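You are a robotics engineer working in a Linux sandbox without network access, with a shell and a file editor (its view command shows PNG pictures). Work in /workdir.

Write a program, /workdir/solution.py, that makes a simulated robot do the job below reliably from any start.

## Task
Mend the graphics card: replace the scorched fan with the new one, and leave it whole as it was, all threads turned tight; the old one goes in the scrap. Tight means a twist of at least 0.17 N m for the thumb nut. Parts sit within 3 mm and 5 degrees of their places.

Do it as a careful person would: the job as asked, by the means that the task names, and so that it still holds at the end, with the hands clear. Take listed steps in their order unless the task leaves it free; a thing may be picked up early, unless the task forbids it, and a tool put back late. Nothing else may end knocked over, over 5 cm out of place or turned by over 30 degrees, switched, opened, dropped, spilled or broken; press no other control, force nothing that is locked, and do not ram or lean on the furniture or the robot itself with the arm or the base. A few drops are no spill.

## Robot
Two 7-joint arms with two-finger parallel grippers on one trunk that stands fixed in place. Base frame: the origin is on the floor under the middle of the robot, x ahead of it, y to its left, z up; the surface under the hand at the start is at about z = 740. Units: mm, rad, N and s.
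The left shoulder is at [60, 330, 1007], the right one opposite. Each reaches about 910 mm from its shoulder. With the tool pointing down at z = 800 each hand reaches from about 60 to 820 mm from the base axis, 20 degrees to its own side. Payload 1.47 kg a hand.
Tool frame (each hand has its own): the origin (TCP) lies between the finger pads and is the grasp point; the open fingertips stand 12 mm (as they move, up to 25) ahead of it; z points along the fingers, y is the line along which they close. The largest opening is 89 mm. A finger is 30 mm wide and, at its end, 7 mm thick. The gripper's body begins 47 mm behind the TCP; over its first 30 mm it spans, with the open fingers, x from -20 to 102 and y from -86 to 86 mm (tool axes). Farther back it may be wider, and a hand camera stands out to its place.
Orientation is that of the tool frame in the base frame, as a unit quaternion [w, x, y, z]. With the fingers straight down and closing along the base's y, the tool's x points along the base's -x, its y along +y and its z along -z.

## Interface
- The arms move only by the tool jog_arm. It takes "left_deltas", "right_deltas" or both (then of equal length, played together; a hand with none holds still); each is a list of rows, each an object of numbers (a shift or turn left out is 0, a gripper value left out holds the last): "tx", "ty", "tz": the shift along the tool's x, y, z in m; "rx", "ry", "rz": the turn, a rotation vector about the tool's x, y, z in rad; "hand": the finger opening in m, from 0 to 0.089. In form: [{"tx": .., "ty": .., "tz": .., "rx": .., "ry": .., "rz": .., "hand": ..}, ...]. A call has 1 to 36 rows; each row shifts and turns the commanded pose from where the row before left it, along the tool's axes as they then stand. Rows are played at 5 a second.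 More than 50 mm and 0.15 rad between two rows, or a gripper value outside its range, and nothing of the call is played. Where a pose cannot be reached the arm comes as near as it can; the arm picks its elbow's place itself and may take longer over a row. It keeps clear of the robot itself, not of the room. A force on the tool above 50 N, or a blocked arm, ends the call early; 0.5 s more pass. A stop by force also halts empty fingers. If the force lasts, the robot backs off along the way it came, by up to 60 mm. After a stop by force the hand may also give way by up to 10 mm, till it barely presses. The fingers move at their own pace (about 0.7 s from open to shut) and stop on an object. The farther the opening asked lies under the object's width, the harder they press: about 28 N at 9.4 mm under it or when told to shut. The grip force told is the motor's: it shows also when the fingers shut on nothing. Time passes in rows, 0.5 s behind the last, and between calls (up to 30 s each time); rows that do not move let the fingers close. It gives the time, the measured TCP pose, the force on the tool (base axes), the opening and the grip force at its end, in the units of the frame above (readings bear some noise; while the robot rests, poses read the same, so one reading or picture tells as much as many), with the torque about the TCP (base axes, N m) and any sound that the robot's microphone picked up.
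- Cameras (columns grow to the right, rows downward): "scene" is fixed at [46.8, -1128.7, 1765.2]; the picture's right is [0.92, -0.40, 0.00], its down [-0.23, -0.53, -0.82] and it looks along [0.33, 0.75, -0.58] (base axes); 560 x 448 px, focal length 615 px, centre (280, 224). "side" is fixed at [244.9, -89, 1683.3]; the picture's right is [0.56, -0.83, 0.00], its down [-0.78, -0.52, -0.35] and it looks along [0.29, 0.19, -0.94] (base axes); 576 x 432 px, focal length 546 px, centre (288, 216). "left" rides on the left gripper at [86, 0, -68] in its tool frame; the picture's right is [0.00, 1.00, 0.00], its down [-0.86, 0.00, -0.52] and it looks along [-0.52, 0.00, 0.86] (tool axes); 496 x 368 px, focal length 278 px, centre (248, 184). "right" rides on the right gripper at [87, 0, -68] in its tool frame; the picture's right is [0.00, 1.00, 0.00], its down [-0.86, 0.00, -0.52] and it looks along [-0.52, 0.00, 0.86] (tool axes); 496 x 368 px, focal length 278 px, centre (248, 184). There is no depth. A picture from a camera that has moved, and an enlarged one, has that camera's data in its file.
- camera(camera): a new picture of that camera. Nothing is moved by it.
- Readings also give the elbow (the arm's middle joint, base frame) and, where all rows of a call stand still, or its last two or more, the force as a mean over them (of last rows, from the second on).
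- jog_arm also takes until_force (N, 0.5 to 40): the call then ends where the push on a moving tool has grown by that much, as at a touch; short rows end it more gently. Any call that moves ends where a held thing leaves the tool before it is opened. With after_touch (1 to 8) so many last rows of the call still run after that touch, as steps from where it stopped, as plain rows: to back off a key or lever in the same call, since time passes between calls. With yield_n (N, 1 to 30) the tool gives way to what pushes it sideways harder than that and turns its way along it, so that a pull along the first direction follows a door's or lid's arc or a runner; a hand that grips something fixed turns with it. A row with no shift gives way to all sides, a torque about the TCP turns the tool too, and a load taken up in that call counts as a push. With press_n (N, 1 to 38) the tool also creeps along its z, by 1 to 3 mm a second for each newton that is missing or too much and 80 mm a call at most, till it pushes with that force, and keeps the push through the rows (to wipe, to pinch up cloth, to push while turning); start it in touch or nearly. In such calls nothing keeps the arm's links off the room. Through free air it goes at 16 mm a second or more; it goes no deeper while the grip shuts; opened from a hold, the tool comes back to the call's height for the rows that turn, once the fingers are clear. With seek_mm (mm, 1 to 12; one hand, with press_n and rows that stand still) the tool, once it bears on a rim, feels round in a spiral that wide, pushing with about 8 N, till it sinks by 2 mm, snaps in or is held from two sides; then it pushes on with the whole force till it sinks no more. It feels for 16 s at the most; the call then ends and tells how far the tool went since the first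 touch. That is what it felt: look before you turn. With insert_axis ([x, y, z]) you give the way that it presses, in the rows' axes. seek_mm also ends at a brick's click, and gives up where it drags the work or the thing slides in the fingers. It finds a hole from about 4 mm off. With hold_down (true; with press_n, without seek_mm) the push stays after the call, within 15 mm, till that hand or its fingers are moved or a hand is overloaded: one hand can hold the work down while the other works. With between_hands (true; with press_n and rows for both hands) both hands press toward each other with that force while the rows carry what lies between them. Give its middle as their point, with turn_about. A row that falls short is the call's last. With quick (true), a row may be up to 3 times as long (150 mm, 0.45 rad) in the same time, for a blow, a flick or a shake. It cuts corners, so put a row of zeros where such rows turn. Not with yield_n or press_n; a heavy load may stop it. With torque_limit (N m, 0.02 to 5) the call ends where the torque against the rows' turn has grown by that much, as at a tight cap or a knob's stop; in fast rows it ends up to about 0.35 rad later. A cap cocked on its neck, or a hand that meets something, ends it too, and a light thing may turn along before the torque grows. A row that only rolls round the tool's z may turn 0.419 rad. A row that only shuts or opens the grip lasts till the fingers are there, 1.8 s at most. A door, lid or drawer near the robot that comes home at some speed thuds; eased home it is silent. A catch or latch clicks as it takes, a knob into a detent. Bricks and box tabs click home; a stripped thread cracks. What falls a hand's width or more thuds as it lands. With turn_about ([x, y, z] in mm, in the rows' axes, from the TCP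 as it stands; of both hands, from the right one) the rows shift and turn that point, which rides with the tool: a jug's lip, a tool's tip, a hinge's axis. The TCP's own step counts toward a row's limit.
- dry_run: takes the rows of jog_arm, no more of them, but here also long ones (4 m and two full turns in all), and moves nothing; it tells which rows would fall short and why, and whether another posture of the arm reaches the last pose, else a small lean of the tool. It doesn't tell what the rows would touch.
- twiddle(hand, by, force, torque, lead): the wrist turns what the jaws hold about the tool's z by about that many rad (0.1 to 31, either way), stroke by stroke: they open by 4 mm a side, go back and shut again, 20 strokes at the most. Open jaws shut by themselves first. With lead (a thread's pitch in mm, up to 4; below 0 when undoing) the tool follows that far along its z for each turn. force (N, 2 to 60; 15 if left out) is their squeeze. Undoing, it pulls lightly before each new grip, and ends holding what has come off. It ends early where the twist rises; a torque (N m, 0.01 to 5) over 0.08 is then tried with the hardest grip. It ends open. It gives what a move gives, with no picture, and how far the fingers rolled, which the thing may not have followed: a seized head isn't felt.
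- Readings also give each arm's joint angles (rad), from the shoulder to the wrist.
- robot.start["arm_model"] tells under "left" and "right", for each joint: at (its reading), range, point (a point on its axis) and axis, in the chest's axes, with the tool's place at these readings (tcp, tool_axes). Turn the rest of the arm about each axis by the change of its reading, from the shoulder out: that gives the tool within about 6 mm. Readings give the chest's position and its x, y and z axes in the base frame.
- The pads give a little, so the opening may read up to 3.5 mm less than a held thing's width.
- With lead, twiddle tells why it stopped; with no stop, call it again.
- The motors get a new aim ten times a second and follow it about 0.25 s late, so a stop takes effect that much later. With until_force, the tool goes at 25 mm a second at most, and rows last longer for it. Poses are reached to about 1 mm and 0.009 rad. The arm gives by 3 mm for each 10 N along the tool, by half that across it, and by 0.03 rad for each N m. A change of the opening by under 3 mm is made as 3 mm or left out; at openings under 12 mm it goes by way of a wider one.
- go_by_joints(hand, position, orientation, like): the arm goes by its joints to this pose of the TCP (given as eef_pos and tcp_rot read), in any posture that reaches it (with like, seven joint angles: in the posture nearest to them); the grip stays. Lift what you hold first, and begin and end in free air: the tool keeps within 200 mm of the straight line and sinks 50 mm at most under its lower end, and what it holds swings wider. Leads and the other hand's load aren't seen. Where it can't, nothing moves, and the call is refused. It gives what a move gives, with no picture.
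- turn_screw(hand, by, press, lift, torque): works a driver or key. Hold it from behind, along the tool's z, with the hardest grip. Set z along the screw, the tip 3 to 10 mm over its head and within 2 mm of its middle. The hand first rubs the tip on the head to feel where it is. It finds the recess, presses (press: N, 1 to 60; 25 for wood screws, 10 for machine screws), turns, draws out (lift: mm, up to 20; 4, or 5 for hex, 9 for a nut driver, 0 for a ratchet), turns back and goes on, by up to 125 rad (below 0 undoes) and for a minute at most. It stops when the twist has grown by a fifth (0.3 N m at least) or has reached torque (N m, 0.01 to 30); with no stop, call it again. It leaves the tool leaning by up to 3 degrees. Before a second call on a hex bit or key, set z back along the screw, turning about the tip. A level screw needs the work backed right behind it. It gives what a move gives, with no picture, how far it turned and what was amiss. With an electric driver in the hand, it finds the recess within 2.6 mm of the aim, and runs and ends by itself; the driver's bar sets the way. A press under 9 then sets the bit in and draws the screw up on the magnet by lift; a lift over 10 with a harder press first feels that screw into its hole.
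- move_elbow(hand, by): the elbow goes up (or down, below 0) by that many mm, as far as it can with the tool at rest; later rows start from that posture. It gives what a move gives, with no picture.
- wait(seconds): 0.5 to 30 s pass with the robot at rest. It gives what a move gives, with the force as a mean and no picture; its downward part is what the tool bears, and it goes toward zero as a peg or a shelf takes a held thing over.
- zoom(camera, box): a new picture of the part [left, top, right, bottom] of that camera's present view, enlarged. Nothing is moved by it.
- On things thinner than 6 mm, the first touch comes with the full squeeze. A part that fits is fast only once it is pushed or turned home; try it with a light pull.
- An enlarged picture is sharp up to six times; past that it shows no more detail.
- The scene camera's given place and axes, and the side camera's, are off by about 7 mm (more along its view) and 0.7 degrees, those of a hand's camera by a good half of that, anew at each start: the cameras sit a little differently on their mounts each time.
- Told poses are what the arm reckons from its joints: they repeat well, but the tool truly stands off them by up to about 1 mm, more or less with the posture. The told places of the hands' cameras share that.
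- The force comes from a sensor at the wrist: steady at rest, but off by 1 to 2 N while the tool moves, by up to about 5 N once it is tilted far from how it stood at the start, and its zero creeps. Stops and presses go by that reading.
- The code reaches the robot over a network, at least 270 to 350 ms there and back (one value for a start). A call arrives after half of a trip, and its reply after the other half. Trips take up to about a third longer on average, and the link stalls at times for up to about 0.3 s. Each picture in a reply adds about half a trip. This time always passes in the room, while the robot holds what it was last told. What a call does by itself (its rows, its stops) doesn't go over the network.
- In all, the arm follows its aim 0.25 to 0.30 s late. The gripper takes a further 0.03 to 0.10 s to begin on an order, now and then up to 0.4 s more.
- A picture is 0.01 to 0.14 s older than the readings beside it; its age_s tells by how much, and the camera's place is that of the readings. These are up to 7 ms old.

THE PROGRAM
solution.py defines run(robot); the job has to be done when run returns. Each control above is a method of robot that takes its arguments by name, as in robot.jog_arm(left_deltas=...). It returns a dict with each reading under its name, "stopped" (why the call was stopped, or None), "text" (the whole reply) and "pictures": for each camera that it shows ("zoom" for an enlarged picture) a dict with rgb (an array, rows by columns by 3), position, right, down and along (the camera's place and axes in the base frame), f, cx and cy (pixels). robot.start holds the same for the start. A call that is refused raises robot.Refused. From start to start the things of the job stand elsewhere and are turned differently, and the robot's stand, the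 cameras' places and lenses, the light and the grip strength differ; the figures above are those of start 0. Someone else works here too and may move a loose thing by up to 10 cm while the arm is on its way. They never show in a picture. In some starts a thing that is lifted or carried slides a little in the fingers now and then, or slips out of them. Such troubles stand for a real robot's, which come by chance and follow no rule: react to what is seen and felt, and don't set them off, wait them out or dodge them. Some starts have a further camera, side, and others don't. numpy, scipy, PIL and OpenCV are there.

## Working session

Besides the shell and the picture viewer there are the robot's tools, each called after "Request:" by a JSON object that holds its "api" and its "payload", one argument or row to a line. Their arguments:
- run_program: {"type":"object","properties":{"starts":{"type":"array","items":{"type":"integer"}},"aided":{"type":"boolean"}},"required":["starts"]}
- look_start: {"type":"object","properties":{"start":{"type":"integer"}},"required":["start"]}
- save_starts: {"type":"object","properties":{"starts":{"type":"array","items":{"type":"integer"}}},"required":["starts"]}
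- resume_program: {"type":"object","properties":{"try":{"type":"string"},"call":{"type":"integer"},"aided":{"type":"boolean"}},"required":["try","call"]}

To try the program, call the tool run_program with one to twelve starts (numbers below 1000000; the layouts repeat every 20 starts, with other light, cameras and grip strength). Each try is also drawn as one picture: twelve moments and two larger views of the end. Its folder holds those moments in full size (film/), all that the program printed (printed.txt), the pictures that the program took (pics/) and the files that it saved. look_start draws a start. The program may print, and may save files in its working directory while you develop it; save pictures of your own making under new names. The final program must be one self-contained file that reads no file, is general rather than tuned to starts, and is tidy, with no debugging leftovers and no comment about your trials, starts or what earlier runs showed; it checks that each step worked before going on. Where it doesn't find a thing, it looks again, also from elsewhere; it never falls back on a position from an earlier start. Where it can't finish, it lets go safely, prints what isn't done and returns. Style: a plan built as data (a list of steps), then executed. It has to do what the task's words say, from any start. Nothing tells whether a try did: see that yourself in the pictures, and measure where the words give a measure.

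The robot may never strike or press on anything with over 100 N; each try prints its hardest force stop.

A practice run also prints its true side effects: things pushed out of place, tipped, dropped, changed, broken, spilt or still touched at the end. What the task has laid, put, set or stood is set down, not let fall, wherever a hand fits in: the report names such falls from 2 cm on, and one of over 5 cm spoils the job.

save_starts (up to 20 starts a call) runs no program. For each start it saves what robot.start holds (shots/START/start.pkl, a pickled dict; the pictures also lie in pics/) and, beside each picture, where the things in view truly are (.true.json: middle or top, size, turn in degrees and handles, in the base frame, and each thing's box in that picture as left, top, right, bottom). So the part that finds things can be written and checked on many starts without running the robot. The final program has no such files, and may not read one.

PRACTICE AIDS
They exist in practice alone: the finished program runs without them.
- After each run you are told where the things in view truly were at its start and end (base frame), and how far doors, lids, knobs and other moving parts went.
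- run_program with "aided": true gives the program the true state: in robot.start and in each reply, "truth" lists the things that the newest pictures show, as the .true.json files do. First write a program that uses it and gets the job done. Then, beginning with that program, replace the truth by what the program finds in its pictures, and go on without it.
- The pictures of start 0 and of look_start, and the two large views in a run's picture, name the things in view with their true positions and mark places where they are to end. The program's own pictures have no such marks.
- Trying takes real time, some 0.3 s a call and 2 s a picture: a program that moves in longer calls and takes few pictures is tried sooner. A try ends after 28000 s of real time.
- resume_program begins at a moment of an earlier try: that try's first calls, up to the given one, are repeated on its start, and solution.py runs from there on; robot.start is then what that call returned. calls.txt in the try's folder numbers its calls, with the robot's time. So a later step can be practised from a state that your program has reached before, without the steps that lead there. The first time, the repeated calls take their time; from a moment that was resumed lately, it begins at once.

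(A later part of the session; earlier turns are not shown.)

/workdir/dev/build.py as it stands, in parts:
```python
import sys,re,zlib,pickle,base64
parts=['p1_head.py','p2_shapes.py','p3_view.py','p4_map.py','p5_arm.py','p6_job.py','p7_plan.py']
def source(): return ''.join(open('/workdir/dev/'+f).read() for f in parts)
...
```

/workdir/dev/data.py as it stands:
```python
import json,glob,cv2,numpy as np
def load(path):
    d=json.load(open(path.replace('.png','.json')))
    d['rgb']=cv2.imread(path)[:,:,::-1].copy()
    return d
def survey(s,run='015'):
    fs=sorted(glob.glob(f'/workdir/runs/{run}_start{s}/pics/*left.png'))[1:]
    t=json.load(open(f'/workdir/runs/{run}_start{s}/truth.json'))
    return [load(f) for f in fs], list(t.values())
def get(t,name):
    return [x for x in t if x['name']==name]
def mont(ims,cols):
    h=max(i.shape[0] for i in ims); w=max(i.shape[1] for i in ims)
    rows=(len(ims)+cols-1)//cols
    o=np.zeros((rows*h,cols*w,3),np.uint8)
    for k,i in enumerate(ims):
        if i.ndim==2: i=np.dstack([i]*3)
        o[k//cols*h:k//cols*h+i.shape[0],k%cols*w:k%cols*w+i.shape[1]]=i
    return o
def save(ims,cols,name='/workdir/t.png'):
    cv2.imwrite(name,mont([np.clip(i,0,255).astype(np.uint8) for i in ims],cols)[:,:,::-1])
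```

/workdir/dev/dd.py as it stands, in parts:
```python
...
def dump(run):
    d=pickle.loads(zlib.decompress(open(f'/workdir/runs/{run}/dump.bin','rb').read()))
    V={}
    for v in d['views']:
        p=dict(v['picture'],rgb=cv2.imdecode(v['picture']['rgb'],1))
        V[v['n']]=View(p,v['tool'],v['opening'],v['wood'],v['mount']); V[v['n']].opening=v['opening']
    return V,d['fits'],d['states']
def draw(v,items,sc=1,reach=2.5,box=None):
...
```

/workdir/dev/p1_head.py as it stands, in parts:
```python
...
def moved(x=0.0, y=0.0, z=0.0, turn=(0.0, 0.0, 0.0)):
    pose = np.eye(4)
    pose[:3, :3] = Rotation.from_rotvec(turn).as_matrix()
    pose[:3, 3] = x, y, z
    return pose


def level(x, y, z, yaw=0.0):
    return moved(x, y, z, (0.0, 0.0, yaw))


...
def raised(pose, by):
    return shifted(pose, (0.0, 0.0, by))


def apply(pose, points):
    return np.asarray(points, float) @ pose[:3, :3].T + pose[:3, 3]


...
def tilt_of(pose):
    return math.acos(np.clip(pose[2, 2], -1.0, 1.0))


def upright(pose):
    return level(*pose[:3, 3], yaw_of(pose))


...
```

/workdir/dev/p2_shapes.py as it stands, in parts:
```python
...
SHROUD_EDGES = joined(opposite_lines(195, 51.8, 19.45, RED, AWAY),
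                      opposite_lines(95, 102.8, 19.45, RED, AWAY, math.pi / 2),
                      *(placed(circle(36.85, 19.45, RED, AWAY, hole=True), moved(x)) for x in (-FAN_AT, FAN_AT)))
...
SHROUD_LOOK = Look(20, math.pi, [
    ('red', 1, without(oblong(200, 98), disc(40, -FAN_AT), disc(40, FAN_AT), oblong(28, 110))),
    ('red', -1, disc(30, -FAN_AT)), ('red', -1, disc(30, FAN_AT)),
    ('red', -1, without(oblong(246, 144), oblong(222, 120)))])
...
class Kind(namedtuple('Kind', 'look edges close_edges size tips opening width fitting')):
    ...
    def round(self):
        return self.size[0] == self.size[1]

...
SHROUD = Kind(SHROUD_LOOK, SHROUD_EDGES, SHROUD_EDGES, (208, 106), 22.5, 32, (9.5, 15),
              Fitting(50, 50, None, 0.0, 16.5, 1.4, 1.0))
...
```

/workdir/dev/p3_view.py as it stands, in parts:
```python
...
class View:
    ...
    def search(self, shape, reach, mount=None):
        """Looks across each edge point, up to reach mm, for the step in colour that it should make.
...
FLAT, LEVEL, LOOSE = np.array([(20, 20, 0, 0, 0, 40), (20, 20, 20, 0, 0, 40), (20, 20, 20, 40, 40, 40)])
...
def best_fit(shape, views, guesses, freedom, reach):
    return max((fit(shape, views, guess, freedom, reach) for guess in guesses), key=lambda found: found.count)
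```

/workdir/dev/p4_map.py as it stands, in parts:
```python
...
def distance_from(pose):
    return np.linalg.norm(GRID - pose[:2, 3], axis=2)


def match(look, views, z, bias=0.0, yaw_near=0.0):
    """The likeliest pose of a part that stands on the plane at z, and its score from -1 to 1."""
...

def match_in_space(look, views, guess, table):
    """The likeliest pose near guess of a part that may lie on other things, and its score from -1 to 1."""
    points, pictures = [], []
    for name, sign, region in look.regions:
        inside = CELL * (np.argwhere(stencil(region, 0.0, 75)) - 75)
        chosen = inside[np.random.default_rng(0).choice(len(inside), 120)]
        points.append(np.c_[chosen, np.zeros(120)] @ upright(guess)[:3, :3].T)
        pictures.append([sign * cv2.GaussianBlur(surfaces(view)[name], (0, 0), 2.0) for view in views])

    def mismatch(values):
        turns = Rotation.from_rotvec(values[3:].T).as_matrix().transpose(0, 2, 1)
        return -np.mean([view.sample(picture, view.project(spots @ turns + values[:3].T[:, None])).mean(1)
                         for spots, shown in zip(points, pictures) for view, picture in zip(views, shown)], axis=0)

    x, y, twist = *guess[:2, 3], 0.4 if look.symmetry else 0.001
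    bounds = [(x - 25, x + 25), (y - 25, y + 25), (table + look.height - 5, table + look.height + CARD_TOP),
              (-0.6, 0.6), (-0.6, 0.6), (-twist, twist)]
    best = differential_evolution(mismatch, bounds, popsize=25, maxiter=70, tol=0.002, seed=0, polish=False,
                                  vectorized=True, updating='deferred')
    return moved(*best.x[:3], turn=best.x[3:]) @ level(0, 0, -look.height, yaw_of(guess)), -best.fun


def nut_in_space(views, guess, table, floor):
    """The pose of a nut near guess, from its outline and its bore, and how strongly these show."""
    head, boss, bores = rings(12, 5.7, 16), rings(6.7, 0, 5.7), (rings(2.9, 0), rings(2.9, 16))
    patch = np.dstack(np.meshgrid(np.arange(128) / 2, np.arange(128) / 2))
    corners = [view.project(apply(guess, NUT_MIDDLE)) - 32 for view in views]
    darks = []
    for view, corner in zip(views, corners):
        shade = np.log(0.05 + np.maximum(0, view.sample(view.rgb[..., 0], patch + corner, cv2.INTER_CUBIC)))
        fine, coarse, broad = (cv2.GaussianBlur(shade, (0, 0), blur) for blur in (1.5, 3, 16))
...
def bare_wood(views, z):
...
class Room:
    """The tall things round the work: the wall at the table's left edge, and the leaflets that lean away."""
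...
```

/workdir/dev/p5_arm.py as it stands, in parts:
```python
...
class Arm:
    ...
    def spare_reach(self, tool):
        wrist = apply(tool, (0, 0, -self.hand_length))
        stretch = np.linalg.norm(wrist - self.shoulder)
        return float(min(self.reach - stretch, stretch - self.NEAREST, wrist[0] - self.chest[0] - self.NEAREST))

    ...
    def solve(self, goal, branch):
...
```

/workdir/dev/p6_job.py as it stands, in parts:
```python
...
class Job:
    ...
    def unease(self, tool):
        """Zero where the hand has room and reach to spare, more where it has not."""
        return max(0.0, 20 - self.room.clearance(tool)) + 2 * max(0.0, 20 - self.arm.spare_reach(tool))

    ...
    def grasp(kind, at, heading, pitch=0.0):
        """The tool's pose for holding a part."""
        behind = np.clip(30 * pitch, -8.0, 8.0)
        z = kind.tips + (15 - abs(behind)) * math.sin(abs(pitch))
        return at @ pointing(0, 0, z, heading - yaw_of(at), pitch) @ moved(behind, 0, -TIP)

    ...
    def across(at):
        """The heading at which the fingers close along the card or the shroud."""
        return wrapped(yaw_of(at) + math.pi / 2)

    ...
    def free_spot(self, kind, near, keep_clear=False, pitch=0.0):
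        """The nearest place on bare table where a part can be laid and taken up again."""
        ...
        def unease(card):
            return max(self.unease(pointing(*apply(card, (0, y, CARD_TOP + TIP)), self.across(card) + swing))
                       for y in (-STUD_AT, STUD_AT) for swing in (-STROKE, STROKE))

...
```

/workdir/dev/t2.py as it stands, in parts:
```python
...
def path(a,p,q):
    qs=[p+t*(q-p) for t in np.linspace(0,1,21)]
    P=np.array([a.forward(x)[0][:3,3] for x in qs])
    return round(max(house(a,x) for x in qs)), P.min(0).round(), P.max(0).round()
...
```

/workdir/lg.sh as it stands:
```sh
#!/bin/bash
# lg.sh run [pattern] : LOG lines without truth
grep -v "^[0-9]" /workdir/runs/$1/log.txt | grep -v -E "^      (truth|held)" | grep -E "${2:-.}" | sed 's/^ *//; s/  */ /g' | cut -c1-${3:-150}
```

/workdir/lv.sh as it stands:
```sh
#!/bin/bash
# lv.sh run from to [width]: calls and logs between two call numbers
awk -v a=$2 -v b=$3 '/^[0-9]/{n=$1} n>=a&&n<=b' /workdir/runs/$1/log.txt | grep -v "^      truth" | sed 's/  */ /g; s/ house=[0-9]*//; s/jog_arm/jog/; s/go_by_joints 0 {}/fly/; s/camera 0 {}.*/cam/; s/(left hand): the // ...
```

Request:
{"api": "run_program", "payload": {
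  "starts": [116,117,121,122,123],
  "aided": true
}}

```text
start 116: the program ran to its end; ended at 1117 s after 553 calls; force stops 0; side effects: none; picture: runs/046_start116/film.png
truly, at the start (base frame, mm): graphics card middle [433.0, 198.0, 769.0], turned -92.0 degrees; fan shroud middle [435.0, 197.0, 784.0], turned -92.0 degrees; fan middle [593.0, 220.0, 750.0], turned -111.0 degrees; fan middle [433.0, 150.0, 778.0], turned -92.0 degrees; thumb nut middle [393.0, 199.0, 794.0], turned -92.0 degrees; thumb nut middle [477.0, 196.0, 794.0], turned -92.0 degrees; scorched fan middle [437.0, 244.0, 778.0], turned -92.0 degrees; scrap top [622.0, 59.0, 744.0], turned 142.0 degrees; key switch middle [520.0, -115.0, 748.0], turned -90.0 degrees; scrap tray middle [622.0, 59.0, 750.0], turned -38.0 degrees; key switch middle [570.0, -115.0, 748.0], turned -90.0 degrees; key switch middle [520.0, -165.0, 748.0], turned -90.0 degrees; key switch middle [620.0, -115.0, 748.0], turned -90.0 degrees; key switch middle [570.0, -165.0, 748.0], turned -90.0 degrees; keypad circuit board middle [430.0, -215.0, 763.0], turned -90.0 degrees; key switch middle [620.0, -165.0, 748.0], turned -90.0 degrees
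truly, at the end (base frame, mm): graphics card middle [431.0, 199.0, 769.0], turned -93.0 degrees; fan shroud middle [352.0, 210.0, 770.0], turned -88.0 degrees; fan middle [593.0, 220.0, 750.0], turned -111.0 degrees; fan middle [430.0, 152.0, 778.0], turned -95.0 degrees; thumb nut middle [542.0, 149.0, 748.0], turned 8.0 degrees; thumb nut middle [479.0, 38.0, 748.0], turned -7.0 degrees; scorched fan middle [436.0, 245.0, 778.0], turned -93.0 degrees; scrap top [622.0, 59.0, 744.0], turned 142.0 degrees; switch plate middle [430.0, -385.0, 756.0], turned -90.0 degrees; plate rest middle [430.0, -385.0, 747.0], turned -90.0 degrees; keypad circuit board middle [430.0, -215.0, 763.0], turned -90.0 degrees; macro pad case middle [573.0, -300.0, 750.0], turned -90.0 degrees; key switch middle [520.0, -165.0, 748.0], turned -90.0 degrees; scrap tray middle [622.0, 59.0, 750.0], turned -38.0 degrees; key switch middle [570.0, -165.0, 748.0], turned -90.0 degrees; key switch middle [520.0, -115.0, 748.0], turned -90.0 degrees
While trying to drop: dropped.
While trying to drop: dropped.
While trying to drop: the shroud is not in the fingers.
While trying to drop: dropped.
While trying to drop: dropped.
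While trying to drop: dropped.
While trying to drop: the shroud is nowhere to be seen.
While trying to drop: the shroud is nowhere to be seen.
While trying to drop: the shroud is nowhere to be seen.
While trying to drop: the shroud is nowhere to be seen.
While trying to drop: the shroud is nowhere to be seen.
Not done: drop; drop.

start 117: the program ran to its end; ended at 951 s after 432 calls; force stops 0; side effects: none; picture: runs/046_start117/film.png
truly, at the start (base frame, mm): graphics card middle [536.0, 179.0, 769.0], turned -80.0 degrees; fan shroud middle [538.0, 179.0, 784.0], turned -80.0 degrees; fan middle [493.0, 417.0, 750.0], turned -125.0 degrees; fan middle [547.0, 133.0, 778.0], turned -80.0 degrees; thumb nut middle [497.0, 171.0, 794.0], turned -80.0 degrees; thumb nut middle [579.0, 187.0, 794.0], turned -80.0 degrees; scorched fan middle [529.0, 225.0, 778.0], turned -80.0 degrees; scrap top [498.0, -48.0, 744.0], turned 100.0 degrees; scrap tray middle [498.0, -48.0, 750.0], turned -80.0 degrees; key switch middle [520.0, -165.0, 748.0], turned -90.0 degrees; key switch middle [520.0, -215.0, 748.0], turned -90.0 degrees; key switch middle [570.0, -165.0, 748.0], turned -90.0 degrees; keypad circuit board middle [430.0, -265.0, 763.0], turned -90.0 degrees; key switch middle [570.0, -215.0, 748.0], turned -90.0 degrees; key switch middle [620.0, -165.0, 748.0], turned -90.0 degrees; key switch middle [620.0, -215.0, 748.0], turned -90.0 degrees
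truly, at the end (base frame, mm): graphics card middle [532.0, 182.0, 769.0], turned -78.0 degrees; fan shroud middle [664.0, 452.0, 758.0], turned -10.0 degrees; fan middle [488.0, 413.0, 750.0], turned -126.0 degrees; fan middle [544.0, 136.0, 778.0], turned -78.0 degrees; thumb nut middle [421.0, 163.0, 748.0], turned 135.0 degrees; thumb nut middle [630.0, 45.0, 748.0], turned 1.0 degrees; scorched fan middle [524.0, 228.0, 778.0], turned -79.0 degrees; scrap top [498.0, -48.0, 744.0], turned 100.0 degrees; keypad circuit board middle [430.0, -265.0, 763.0], turned -90.0 degrees; switch plate middle [430.0, -435.0, 756.0], turned -90.0 degrees; scrap tray middle [498.0, -48.0, 750.0], turned -80.0 degrees; plate rest middle [430.0, -435.0, 747.0], turned -90.0 degrees; key switch middle [520.0, -165.0, 748.0], turned -90.0 degrees; key switch middle [520.0, -215.0, 748.0], turned -90.0 degrees; macro pad case middle [573.0, -350.0, 750.0], turned -90.0 degrees; key switch middle [570.0, -165.0, 748.0], turned -90.0 degrees
While trying to drop: dropped.
While trying to drop: the arm did not get there: stopped in row 7 (left hand): the held thing left the tool; the commanded pose is now the measured one.
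While trying to drop: dropped.
While trying to drop: dropped.
While trying to drop: dropped.
While trying to drop: dropped.
While trying to drop: dropped.
Done: the new fan is in, both nuts are tight and the scorched fan is in the scrap.

start 121: the program ran to its end; ended at 840 s after 373 calls; force stops 0; side effects: none; picture: runs/046_start121/film.png
truly, at the start (base frame, mm): graphics card middle [554.0, 207.0, 769.0], turned -91.0 degrees; fan shroud middle [556.0, 206.0, 784.0], turned -91.0 degrees; fan middle [566.0, 420.0, 750.0], turned -20.0 degrees; fan middle [554.0, 159.0, 778.0], turned -91.0 degrees; thumb nut middle [514.0, 207.0, 794.0], turned -91.0 degrees; thumb nut middle [598.0, 205.0, 794.0], turned -91.0 degrees; scorched fan middle [557.0, 253.0, 778.0], turned -91.0 degrees; scrap top [544.0, -12.0, 744.0], turned 77.0 degrees; scrap tray middle [544.0, -12.0, 750.0], turned -103.0 degrees; keypad circuit board middle [480.0, -215.0, 763.0], turned -90.0 degrees; key switch middle [570.0, -115.0, 748.0], turned -90.0 degrees; board rest middle [480.0, -215.0, 747.0], turned -90.0 degrees; key switch middle [570.0, -165.0, 748.0], turned -90.0 degrees; key switch middle [620.0, -115.0, 748.0], turned -90.0 degrees; key switch middle [620.0, -165.0, 748.0], turned -90.0 degrees; key switch middle [670.0, -115.0, 748.0], turned -90.0 degrees
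truly, at the end (base frame, mm): graphics card middle [552.0, 209.0, 769.0], turned -90.0 degrees; fan shroud middle [495.0, 226.0, 781.0], turned -90.0 degrees; fan middle [566.0, 420.0, 750.0], turned -20.0 degrees; fan middle [553.0, 162.0, 778.0], turned -91.0 degrees; thumb nut middle [417.0, 207.0, 748.0], turned 21.0 degrees; thumb nut middle [634.0, 371.0, 750.0], turned 41.0 degrees; scorched fan middle [553.0, 255.0, 778.0], turned -91.0 degrees; scrap top [544.0, -12.0, 744.0], turned 77.0 degrees; switch plate middle [480.0, -385.0, 756.0], turned -90.0 degrees; plate rest middle [480.0, -385.0, 747.0], turned -90.0 degrees; keypad circuit board middle [480.0, -215.0, 763.0], turned -90.0 degrees; board rest middle [480.0, -215.0, 747.0], turned -90.0 degrees; macro pad case middle [623.0, -300.0, 750.0], turned -90.0 degrees; key switch middle [570.0, -165.0, 748.0], turned -90.0 degrees; scrap tray middle [544.0, -12.0, 750.0], turned -103.0 degrees; key switch middle [570.0, -115.0, 748.0], turned -90.0 degrees
While trying to drop: dropped.
While trying to drop: dropped.
While trying to drop: the shroud is not in the fingers.
While trying to drop: dropped.
While trying to drop: dropped.
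While trying to drop: the shroud is not in the fingers.
While trying to drop: dropped.
While trying to drop: dropped.
While trying to drop: go_by_joints was refused: it found no way there; nothing moved.
While trying to drop: go_by_joints was refused: it found no way there; nothing moved.
While trying to drop: go_by_joints was refused: it found no way there; nothing moved.
While trying to drop: go_by_joints was refused: it found no way there; nothing moved.
While trying to drop: go_by_joints was refused: it found no way there; nothing moved.
Not done: drop.

start 122: the program ran to its end; ended at 507 s after 181 calls; force stops 0; side effects: none; picture: runs/046_start122/film.png
truly, at the start (base frame, mm): graphics card middle [633.0, 116.0, 769.0], turned -87.0 degrees; fan shroud middle [635.0, 116.0, 784.0], turned -87.0 degrees; fan middle [602.0, 348.0, 750.0], turned 166.0 degrees; fan middle [638.0, 69.0, 778.0], turned -87.0 degrees; thumb nut middle [593.0, 114.0, 794.0], turned -87.0 degrees; thumb nut middle [677.0, 118.0, 794.0], turned -87.0 degrees; scorched fan middle [633.0, 163.0, 778.0], turned -87.0 degrees; scrap top [485.0, -19.0, 744.0], turned 86.0 degrees; scrap tray middle [485.0, -19.0, 750.0], turned -94.0 degrees; key switch middle [520.0, -215.0, 748.0], turned -90.0 degrees; key switch middle [570.0, -215.0, 748.0], turned -90.0 degrees; key switch middle [520.0, -265.0, 748.0], turned -90.0 degrees; key switch middle [620.0, -215.0, 748.0], turned -90.0 degrees; key switch middle [570.0, -265.0, 748.0], turned -90.0 degrees; keypad circuit board middle [430.0, -315.0, 763.0], turned -90.0 degrees; key switch middle [620.0, -265.0, 748.0], turned -90.0 degrees
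truly, at the end (base frame, mm): graphics card middle [632.0, 117.0, 769.0], turned -86.0 degrees; fan shroud middle [526.0, 156.0, 776.0], turned -86.0 degrees; fan middle [602.0, 348.0, 750.0], turned 166.0 degrees; fan middle [637.0, 70.0, 778.0], turned -87.0 degrees; thumb nut middle [599.0, -43.0, 748.0], turned -6.0 degrees; thumb nut middle [672.0, 276.0, 748.0], turned 12.0 degrees; scorched fan middle [631.0, 164.0, 778.0], turned -87.0 degrees; scrap top [485.0, -19.0, 744.0], turned 86.0 degrees; keypad circuit board middle [430.0, -315.0, 763.0], turned -90.0 degrees; switch plate middle [430.0, -485.0, 756.0], turned -90.0 degrees; key switch middle [520.0, -265.0, 748.0], turned -90.0 degrees; plate rest middle [430.0, -485.0, 747.0], turned -90.0 degrees; key switch middle [520.0, -215.0, 748.0], turned -90.0 degrees; key switch middle [570.0, -265.0, 748.0], turned -90.0 degrees; macro pad case middle [573.0, -400.0, 750.0], turned -90.0 degrees; key switch middle [570.0, -215.0, 748.0], turned -90.0 degrees
While trying to drop: the arm did not get there: stopped in row 5 (left hand): the held thing left the tool; the commanded pose is now the measured one.
While trying to drop: dropped.
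While trying to drop: go_by_joints was refused: it found no way there; nothing moved.
While trying to drop: go_by_joints was refused: it found no way there; nothing moved.
While trying to drop: go_by_joints was refused: it found no way there; nothing moved.
While trying to drop: go_by_joints was refused: it found no way there; nothing moved.
Not done: drop; drop; drop; drop; drop; drop.

start 123: the program ran to its end; ended at 801 s after 355 calls; force stops 0; side effects: none; picture: runs/046_start123/film.png
truly, at the start (base frame, mm): graphics card middle [695.0, 129.0, 769.0], turned -100.0 degrees; fan shroud middle [696.0, 128.0, 784.0], turned -100.0 degrees; fan middle [600.0, 337.0, 750.0], turned -174.0 degrees; fan middle [688.0, 82.0, 778.0], turned -100.0 degrees; thumb nut middle [655.0, 135.0, 794.0], turned -100.0 degrees; thumb nut middle [738.0, 121.0, 794.0], turned -100.0 degrees; scorched fan middle [704.0, 175.0, 778.0], turned -100.0 degrees; scrap top [593.0, -97.0, 744.0], turned 60.0 degrees; scrap tray middle [593.0, -97.0, 750.0], turned -120.0 degrees; key switch middle [620.0, -215.0, 748.0], turned -90.0 degrees; keypad circuit board middle [530.0, -315.0, 763.0], turned -90.0 degrees; key switch middle [620.0, -265.0, 748.0], turned -90.0 degrees; key switch middle [670.0, -215.0, 748.0], turned -90.0 degrees; key switch middle [670.0, -265.0, 748.0], turned -90.0 degrees; key switch middle [720.0, -215.0, 748.0], turned -90.0 degrees; key switch middle [720.0, -265.0, 748.0], turned -90.0 degrees
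truly, at the end (base frame, mm): graphics card middle [670.0, 141.0, 769.0], turned -96.0 degrees; fan shroud middle [520.0, 172.0, 758.0], turned -90.0 degrees; fan middle [600.0, 337.0, 750.0], turned -174.0 degrees; fan middle [667.0, 93.0, 778.0], turned -96.0 degrees; thumb nut middle [703.0, 284.0, 748.0], turned 23.0 degrees; thumb nut middle [528.0, 13.0, 748.0], turned -6.0 degrees; scorched fan middle [678.0, 187.0, 778.0], turned -96.0 degrees; scrap top [593.0, -97.0, 744.0], turned 60.0 degrees; keypad circuit board middle [530.0, -315.0, 763.0], turned -90.0 degrees; scrap tray middle [593.0, -97.0, 750.0], turned -120.0 degrees; switch plate middle [530.0, -485.0, 756.0], turned -90.0 degrees; plate rest middle [530.0, -485.0, 747.0], turned -90.0 degrees; key switch middle [620.0, -265.0, 748.0], turned -90.0 degrees; key switch middle [620.0, -215.0, 748.0], turned -90.0 degrees; key switch middle [670.0, -215.0, 748.0], turned -90.0 degrees; key switch middle [670.0, -265.0, 748.0], turned -90.0 degrees
While trying to drop: dropped.
While trying to drop: dropped.
While trying to drop: dropped.
While trying to drop: dropped.
While trying to drop: dropped.
While trying to drop: dropped.
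Done: the new fan is in, both nuts are tight and the scorched fan is in the scrap.
```

```bash
cd /workdir; f() { ./lg.sh 046_start$1 "DROP|RECOV|SETBACK|take up|set down shr|inspect shr|find shr" 170 | grep -v "SETBACK dropped" | sed 's/ [0-9]*s\]/]/; s/shroud //; s/\. / /g; s/\.\]/]/g; s/\.0\b//g; s/stopped (left hand): //; s/; the comm.*//' | cut -c1-125; }; f 116 | awk '/DROP/{n++} n>=5' | head -8; echo; f 121 | awk '/DROP/{n++} n>=6' | head -5; echo; f 122 | head -12; echo; f 116 | grep -B3 -A1 "not in the f"; f 121 | grep -B3 "not in the f"
```

```text
[315] DROP from [-0 -0 76] to [352, 210, 770] 40 [ -3 -86 30]
[324] inspect [434 208 772] [428.5 218.2 764.6] 14.1 0.66 flat 0 20 askew [425.5 211.6 765.2] 16.7 0.01 16
[330] find [438 204 780] 0.6
[336] inspect [434 208 772] [428.2 218.4 764.5] 15 0.66 flat 0 17 askew [419.8 211.6 763.7] 26.1 0.02 14
[344] find [482 254 780] 0.58
[350] inspect [482 254 788] [465.5 235.1 748.7] 36.7 0.51 flat 0.01 9 askew [468.2 226.9 758.7] 13 0.02 12
[350] find [486 164 780] 0.57
[356] inspect [486 164 788] [461.5 179.5 758.6] 44.6 0.51 flat 0 9 askew [485.6 159.3 788.9] 52.5 0 11

[343] DROP from [ 0 -0 76] to [528, 215, 799] 4 [ -2 -26 59]
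[352] inspect [500 226 756] [507.8 225.4 763.8] 25.7 0.89 flat 0.11 67 askew [504.1 225.3 765.4] 28.8 0.89 301
[352] take up [481 225 809] [ 1 40] 0 1.4
[358] SETBACK go_by_joints was refused: it found no way there; nothing moved
[359] SETBACK go_by_joints was refused: it found no way there; nothing moved

[117] set down [488 180] True -0.2
[126] SETBACK the arm did not get there: stopped in row 5 (left hand): the held thing left the tool
[136] inspect [488 180 740] [487.6 181.1 737.3] 3.5 0.98 flat 0.45 286 askew [487.7 180.8 739.6] 0 0.55 299
[153] DROP from [ 0 -50 76] to [525, 157, 776] 22 [ -50 -102 36]
[162] inspect [528 156 756] [533.1 157.6 753 ] 17.7 0.83 flat 0.17 78 askew [531.3 156.6 758.7] 21.6 0.71 241
[162] take up [514 156 802] [ 4 22] 0 0
[168] SETBACK go_by_joints was refused: it found no way there; nothing moved
[169] SETBACK go_by_joints was refused: it found no way there; nothing moved
[170] SETBACK go_by_joints was refused: it found no way there; nothing moved
[171] SETBACK go_by_joints was refused: it found no way there; nothing moved

[177] DROP from [-72 -39 73] to [415, 350, 783] 13 [-145 -27 43]
[186] inspect [416 344 756] [415.8 345.4 755.4] 11.7 0.89 flat 0.02 72 askew [416.6 345.2 766.4] 13.3 0.87 316
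[186] take up [415 356 812] [-0 13] 0 0
[191] SETBACK the is not in the fingers
[201] inspect [416 340 756] [415.2 343.5 756.7] 8.9 0.96 flat 0.08 96 askew [416 343.1 766.5] 13.5 0.92 376
[160] DROP from [-0 0 51] to [553, 212, 800] 2 [ 0 -1 60]
[166] set down [736 444] True 8.4
[177] RECOVERED table [736 444 740] [735, 445, 758] 0 [-238 174 18]
[183] SETBACK the is not in the fingers
--
[239] inspect [696 156 740] [696.9 156.4 738.1] 1.5 0.99 flat 0.75 319 askew [696.8 156 740.2] 0.2 0.67 311
[247] RECOVERED table [697 156 740] [696, 157, 758] 0 [ 51 144 18]
[260] DROP from [-0 -0 50] to [553, 213, 800] 2 [-1 -1 60]
[264] SETBACK the is not in the fingers
```

```bash
cd /workdir; ./lv.sh 046_start122 162 169 150; grep -n "^16[6-9] " runs/046_start122/calls.txt | cut -c1-300; ls runs/046_start122; cd dev; cat > t7.py <<'EOF'
from dd import *
import glob
def job_from(run, upto=10**9):
    V,F,S=dump(run)
    n=max(k for k in S if k<=upto); d=pickle.loads(S[n][1])
    st=pickle.load(open(glob.glob('/workdir/shots/*/start.pkl')[0],'rb'))
    class R: start=st
    j=Job(R)
    for k,v in d.items():
        if k=='parts':
            for n,p in v.items(): j.parts[n].__dict__.update(p)
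        elif k=='room': j.room=Room.__new__(Room); j.room.__dict__.update(v)
        elif k=='aim': j.arm.aim=v
        else: setattr(j,k,v)
    return j,V,F
if __name__=='__main__':
    j,V,F=job_from('046_start122')
    j.parts['shroud'].place='hand'
    at=j.free_spot(SHROUD,moved(514,156,880),pitch=0.0); print(at[:3,3],math.degrees(j.across(at)))
EOF
python3 t7.py
```

```text
162 473.2 cam
 [162 473s] inspect guess shroud [528. 156. 756.] 0.95 70
 [162 473s] inspect shroud [528. 156. 756.] [533.1 157.6 753. ] 17.7 0.83 flat 0.17 78 askew [531.3 156.6 758.7] 21.6 0.71 241
 [162 473s] take up [514. 156. 802.] [ 4. 22.] 0 0.0
163 477.0 jog 2 {} p=[482.3, 57.5, 890.2] h=0.1 w=38.0 f=[0.4, 0.3, -0.7] 
164 478.5 fly p=[497.2, 154.8, 844.2] h=3.6 w=38.0 f=[0.4, -0.1, -0.4] 
165 482.4 jog 15 {'uf': 3} p=[513.7, 155.6, 802.2] h=3.8 w=38.0 f=[0.5, 0.1, -0.7] 
166 484.0 jog 2 {} p=[514.1, 155.6, 802.3] h=3.8 w=13.3 f=[0.3, 0.3, -0.7] 
 [166 484s] hold shroud [8.000e-02 4.000e-02 4.691e+01] 13.3
167 487.2 jog 12 {'uf': 6} p=[513.9, 155.3, 832.1] h=3.8 w=13.3 f=[0.0, 0.2, -1.4] 
 held shroud off [ 0.8 -0.1 -0.5] tilt 22 yaw -91
168 489.0 jog 4 {} p=[513.9, 155.6, 870.4] h=3.8 w=13.3 f=[0.6, 0.1, -1.5] 
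 held shroud off [ 1. 0.2 -1.2] tilt 22 yaw -91
 [168 489s] SETBACK go_by_joints was refused: it found no way there; nothing moved
169 490.3 jog 1 {} p=[514.0, 155.6, 870.3] h=3.8 w=13.3 f=[0.5, 0.2, -1.4] 
 held shroud off [ 0.6 0.2 -0.4] tilt 22 yaw -90
 [169 490s] SETBACK go_by_joints was refused: it found no way there; nothing moved
166:166 484.0 s jog_arm
167:167 487.2 s jog_arm
168:168 489.0 s jog_arm
169:169 490.3 s jog_arm
calls.txt
dump.bin
film
film.png
log.txt
pics
printed.txt
solution.py
[488.  180.  740.1] -2.5444437451708134e-14
```

```bash
cd /workdir/dev; cat > t8.py <<'EOF'
from t7 import *
import re
for run,n,at0 in (('046_start122',168,moved(514,156,870)),('046_start121',358,moved(481,225,880))):
    j,V,F=job_from(run,n)
    L=open(f'/workdir/runs/{run}/log.txt').read()
    k=[int(m) for m in re.findall(r'\[(\d+) \d+s\] spot card',L) if int(m)<n][-1]
    j.free=bare_wood([V[q] for q in sorted(V) if q<=k][-3:],j.table)
    j.parts['shroud'].place='hand'
    for pitch in (0,0.2,-0.2):
        at=j.free_spot(SHROUD,at0,pitch=pitch); t=j.grasp(SHROUD,at,j.across(at),pitch)
        t=raised(t,880-t[2,3])
        print(run,pitch,at[:3,3],round(math.degrees(j.across(at))),j.unease(t),j.arm.spare_reach(t),j.arm.solve(t,1), j.room.wall)
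EOF
python3 t8.py
```

```text
046_start122 0 [ 616.  -132.   740.1] -69 55.99586409879953 -7.997932049399765 [ 0.78  1.23 -0.48  0.39  0.45  1.53 -0.59] 490.0
046_start122 0.2 [ 672.  -100.   740.1] -57 16.566235742484196 11.716882128757902 [ 0.8   1.08 -0.53  0.76  0.59  1.22 -0.6 ] 490.0
046_start122 -0.2 [ 664.  -132.   740.1] 92 70.62854862630752 -15.31427431315376 [ 0.69  1.26 -0.46  0.39  0.61  1.39  2.11] 490.0
046_start121 0 [736.  436.  740.2] 0 0.0 30.168498387231693 [ 0.14  0.95 -0.59  0.98  0.48  1.33 -0.35] 588.0
046_start121 0.2 [736.  436.  740.2] 0 0.0 77.69584421049763 [ 0.3   0.8  -0.68  1.36  0.61  0.98 -0.48] 588.0
046_start121 -0.2 [456.  436.  740.2] 0 0.0 254.11346293931592 [ 1.15  0.47 -1.49  2.19  0.43  1.15 -0.6 ] 588.0
```

```bash
cd /workdir/dev; python3 - <<'EOF'
from dd import *
V,F,S=dump('046_start116')
ns=[n for n in sorted(V) if 318<=n<=330]; print(ns)
save([draw(V[n],[]) for n in ns[-6:]],3)
EOF
```

```text
[320, 322, 324, 326, 328, 330]
```

View /workdir/t.png

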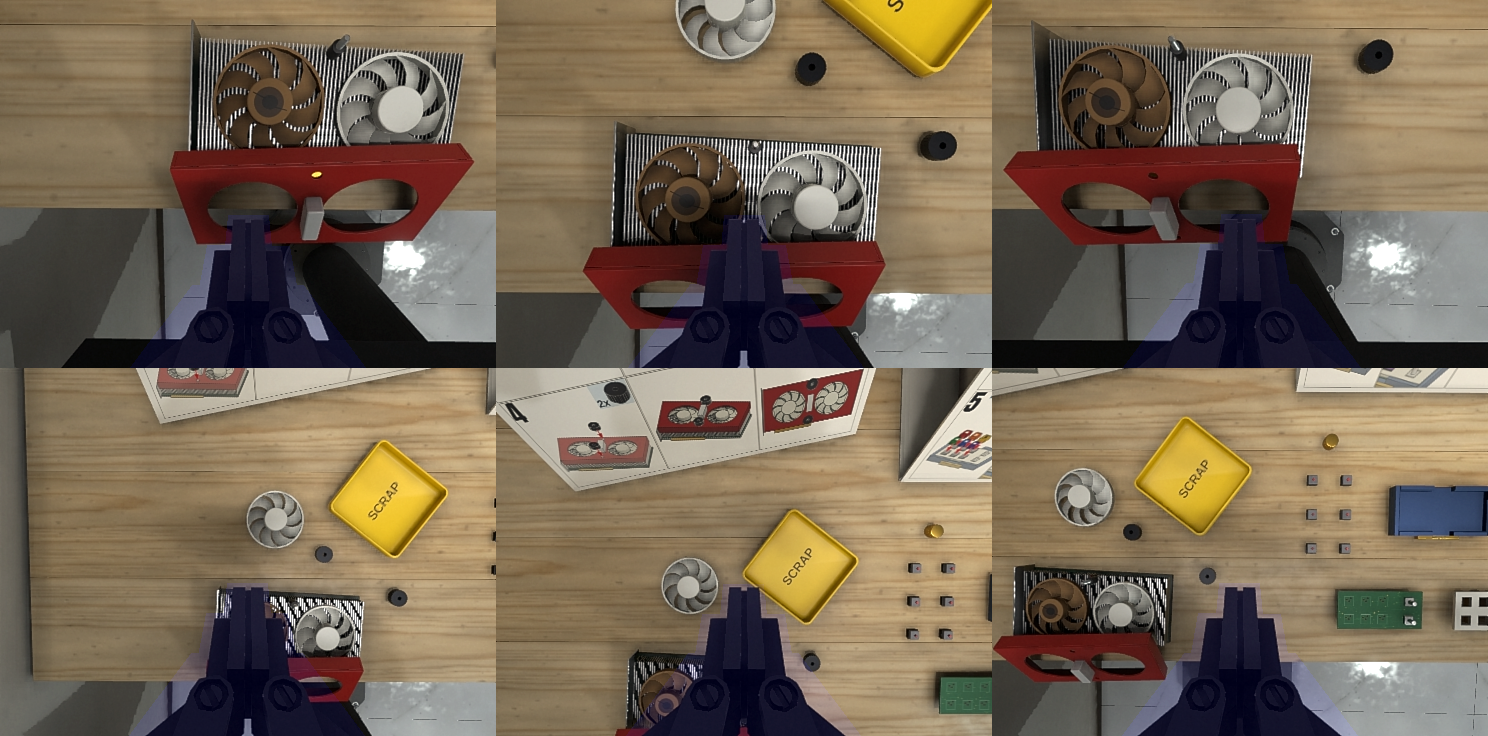

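```bash
cd /workdir/dev; cat > t9.py <<'EOF'
from dd import *
import re,glob,os
from multiprocessing import Pool
cv2.setNumThreads(1)
src=open('p4_map.py').read()
a=src.index('def match_in_space'); b=src.index('def nut_in_space')
exec(src[a:b].replace('match_in_space','mis2').replace('25, x + 25','40, x + 40').replace('25, y + 25','40, y + 40').replace('0.6','0.85').replace('maxiter=70','maxiter=100'))
L2=SHROUD_LOOK._replace(regions=SHROUD_LOOK.regions[:1]*2+SHROUD_LOOK.regions[1:])
def one(run):
    V,F,S=dump(run); L=open(f'/workdir/runs/{run}/log.txt').read(); out=[]
    for m in re.finditer(r'\[(\d+) \d+s\] DROP shroud from .*? to \[(.*?)\] (\S+)',L):
        n=int(m.group(1)); c=np.array(eval(m.group(2))); 
        if m.group(3)=='None' or float(m.group(3))<5 or c[2]<700: continue
        k=re.search(r'\[(\d+) \d+s\] inspect shroud',L[m.end():])
        if not k: continue
        k=int(k.group(1)); views=[V[q] for q in sorted(V) if q<=k][-3:]
        near=level(*c,-1.57); res=[]
        for look,f in ((SHROUD_LOOK,match_in_space),(L2,mis2)):
            gs=[match(look,views,740+z,-distance_from(near)/1500,-1.57) for z in (0,16,32,48)]
            g,s=max(gs,key=lambda x:x[1])
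            at,sc=f(look,views,g,740)
            r=best_fit(SHROUD_EDGES,views,[at,upright(at),g],LOOSE,6)
            res.append(f"g{np.linalg.norm(g[:2,3]-c[:2]):.0f} {s:.2f} {sc:.2f} err {np.linalg.norm(apply(r.pose,(0,0,18))-c):.1f} t{math.degrees(tilt_of(r.pose)):.0f} s{r.support:.2f}")
        out.append(f"{run[1:3]}_{run[-3:]} {n} t{m.group(3)} "+' | '.join(res))
    return out
if __name__=='__main__':
    runs=[os.path.basename(d) for d in sorted(glob.glob('/workdir/runs/04[456]_*'))]
    with Pool(4) as p:
        for o in p.map(one,runs):
            for l in o: print(l)
EOF
time python3 t9.py
```

```text
44_115 130 t29 g81 0.61 0.59 err 76.0 t53 s0.07 | g4 0.55 0.49 err 1.3 t29 s0.99
44_115 190 t29 g82 0.61 0.59 err 75.3 t35 s0.03 | g4 0.56 0.50 err 1.1 t29 s1.00
44_115 251 t5 g2 1.00 0.89 err 1.2 t6 s0.80 | g2 1.00 0.88 err 1.2 t6 s0.80
44_115 344 t29 g3 0.65 0.55 err 1.0 t29 s0.95 | g4 0.62 0.57 err 1.1 t29 s0.95
44_116 130 t22 g4 0.96 0.91 err 1.0 t22 s0.89 | g4 0.96 0.91 err 1.0 t22 s0.89
44_117 179 t22 g2 0.86 0.81 err 1.4 t21 s0.91 | g4 0.85 0.81 err 1.4 t21 s0.91
44_118 176 t21 g4 0.85 0.74 err 1.2 t21 s0.94 | g4 0.84 0.74 err 1.2 t21 s0.94
44_118 223 t29 g4 0.95 0.90 err 0.5 t29 s0.91 | g6 0.94 0.91 err 0.4 t29 s0.91
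44_119 175 t29 g1 0.65 0.67 err 1.0 t29 s0.97 | g3 0.62 0.69 err 1.0 t29 s0.97
44_119 236 t9 g9 0.99 0.85 err 12.8 t2 s0.90 | g9 0.99 0.83 err 12.8 t2 s0.90
44_119 284 t27 g4 0.91 0.84 err 0.1 t27 s0.90 | g5 0.89 0.84 err 0.1 t27 s0.90
45_116 142 t21 g5 0.96 0.91 err 0.5 t21 s0.68 | g5 0.96 0.91 err 0.5 t21 s0.68
45_117 130 t11 g1 0.99 0.80 err 1.1 t11 s0.86 | g1 0.99 0.78 err 1.1 t11 s0.86
45_117 199 t29 g2 0.67 0.76 err 1.7 t29 s0.91 | g2 0.64 0.77 err 1.7 t29 s0.91
45_117 249 t11 g3 0.91 0.81 err 1.3 t11 s0.83 | g3 0.90 0.80 err 1.3 t11 s0.83
45_118 204 t6 g0 1.00 0.80 err 0.4 t6 s0.86 | g0 1.00 0.79 err 0.4 t6 s0.86
45_118 250 t29 g4 0.94 0.93 err 0.6 t29 s0.93 | g6 0.93 0.93 err 0.6 t29 s0.93
45_118 296 t34 g6 0.87 0.95 err 0.8 t34 s0.94 | g6 0.86 0.95 err 0.8 t34 s0.94
45_118 346 t9 g13 1.00 0.94 err 12.2 t9 s0.93 | g13 0.99 0.94 err 12.2 t9 s0.93
45_119 175 t29 g1 0.64 0.68 err 0.6 t29 s0.84 | g1 0.61 0.70 err 0.7 t29 s0.79
45_119 267 t27 g5 0.91 0.83 err 1.3 t27 s0.90 | g5 0.89 0.84 err 1.3 t27 s0.90
45_119 313 t29 g81 0.62 0.59 err 51.8 t102 s0.00 | g4 0.57 0.63 err 0.6 t29 s0.62
45_120 130 t9 g6 0.97 0.76 err 1.2 t9 s0.92 | g6 0.97 0.76 err 1.2 t9 s0.92
45_120 243 t12 g4 0.99 0.91 err 0.7 t12 s0.90 | g4 0.98 0.90 err 0.7 t12 s0.90
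45_120 336 t27 g4 0.94 0.89 err 1.1 t27 s0.90 | g4 0.94 0.88 err 1.1 t27 s0.90
46_116 130 t29 g6 0.91 0.94 err 0.9 t29 s0.93 | g6 0.90 0.94 err 0.9 t29 s0.93
46_116 177 t13 g6 0.93 0.89 err 1.5 t13 s0.87 | g6 0.92 0.88 err 1.5 t13 s0.87
46_116 268 t11 g4 0.96 0.81 err 1.0 t11 s0.85 | g4 0.96 0.79 err 1.0 t11 s0.85
46_116 315 t40 g80 0.62 0.66 err 72.8 t47 s0.03 | g80 0.45 0.50 err 71.7 t56 s0.06
46_117 204 t22 g2 0.86 0.81 err 1.6 t22 s0.51 | g4 0.85 0.81 err 1.6 t22 s0.49
46_117 251 t11 g1 0.91 0.82 err 0.8 t11 s0.59 | g1 0.90 0.81 err 0.8 t11 s0.59
46_117 297 t12 g2 0.90 0.59 err 1.3 t12 s0.74 | g4 0.90 0.60 err 1.3 t12 s0.74
46_117 393 t29 g5 0.94 0.93 err 1.2 t29 s0.87 | g7 0.93 0.93 err 1.2 t29 s0.87
46_121 210 t19 g2 0.87 0.75 err 0.5 t19 s0.87 | g2 0.87 0.75 err 0.5 t19 s0.87
46_121 294 t33 g4 0.82 0.82 err 8.9 t29 s0.93 | g4 0.81 0.82 err 8.9 t29 s0.93
46_122 153 t22 g3 0.95 0.83 err 1.1 t22 s0.71 | g3 0.93 0.83 err 1.1 t22 s0.71
46_123 198 t29 g5 0.87 0.83 err 1.0 t29 s0.85 | g5 0.86 0.82 err 1.0 t29 s0.85
46_123 273 t27 g5 0.93 0.94 err 0.6 t27 s0.94 | g5 0.93 0.94 err 0.6 t27 s0.94
46_123 319 t29 g5 0.89 0.84 err 0.9 t29 s0.86 | g5 0.88 0.82 err 0.9 t29 s0.86
real	2m27.519s
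user	4m17.223s
sys	0m5.092s
```

```bash
cd /workdir/dev; sed -i "s/regions\[:1\]\*2/regions[:1]*3/; s/for look,f in ((SHROUD_LOOK,match_in_space),(L2,mis2))/for look,f in ((L2,mis2),)/; s/float(m.group(3))<5/float(m.group(3))<28/" t9.py; python3 t9.py
```

```text
44_115 130 t29 g4 0.53 0.52 err 1.3 t29 s0.98
44_115 190 t29 g4 0.54 0.53 err 1.1 t29 s1.00
44_115 344 t29 g4 0.60 0.58 err 1.1 t29 s0.95
44_118 223 t29 g6 0.93 0.91 err 0.4 t29 s0.91
44_119 175 t29 g4 0.61 0.70 err 1.0 t29 s0.97
45_117 199 t29 g1 0.63 0.77 err 1.7 t29 s0.91
45_118 250 t29 g6 0.92 0.94 err 0.6 t29 s0.93
45_118 296 t34 g8 0.85 0.95 err 0.8 t34 s0.94
45_119 175 t29 g1 0.60 0.71 err 0.6 t29 s0.75
45_119 313 t29 g2 0.56 0.65 err 0.5 t29 s0.63
46_116 130 t29 g6 0.90 0.94 err 0.9 t29 s0.93
46_116 315 t40 g2 0.39 0.73 err 3.2 t41 s0.38
46_117 393 t29 g7 0.93 0.93 err 1.2 t29 s0.88
46_121 294 t33 g2 0.80 0.83 err 8.9 t29 s0.93
46_123 198 t29 g6 0.86 0.81 err 1.0 t29 s0.85
46_123 319 t29 g6 0.88 0.82 err 0.9 t29 s0.86
```

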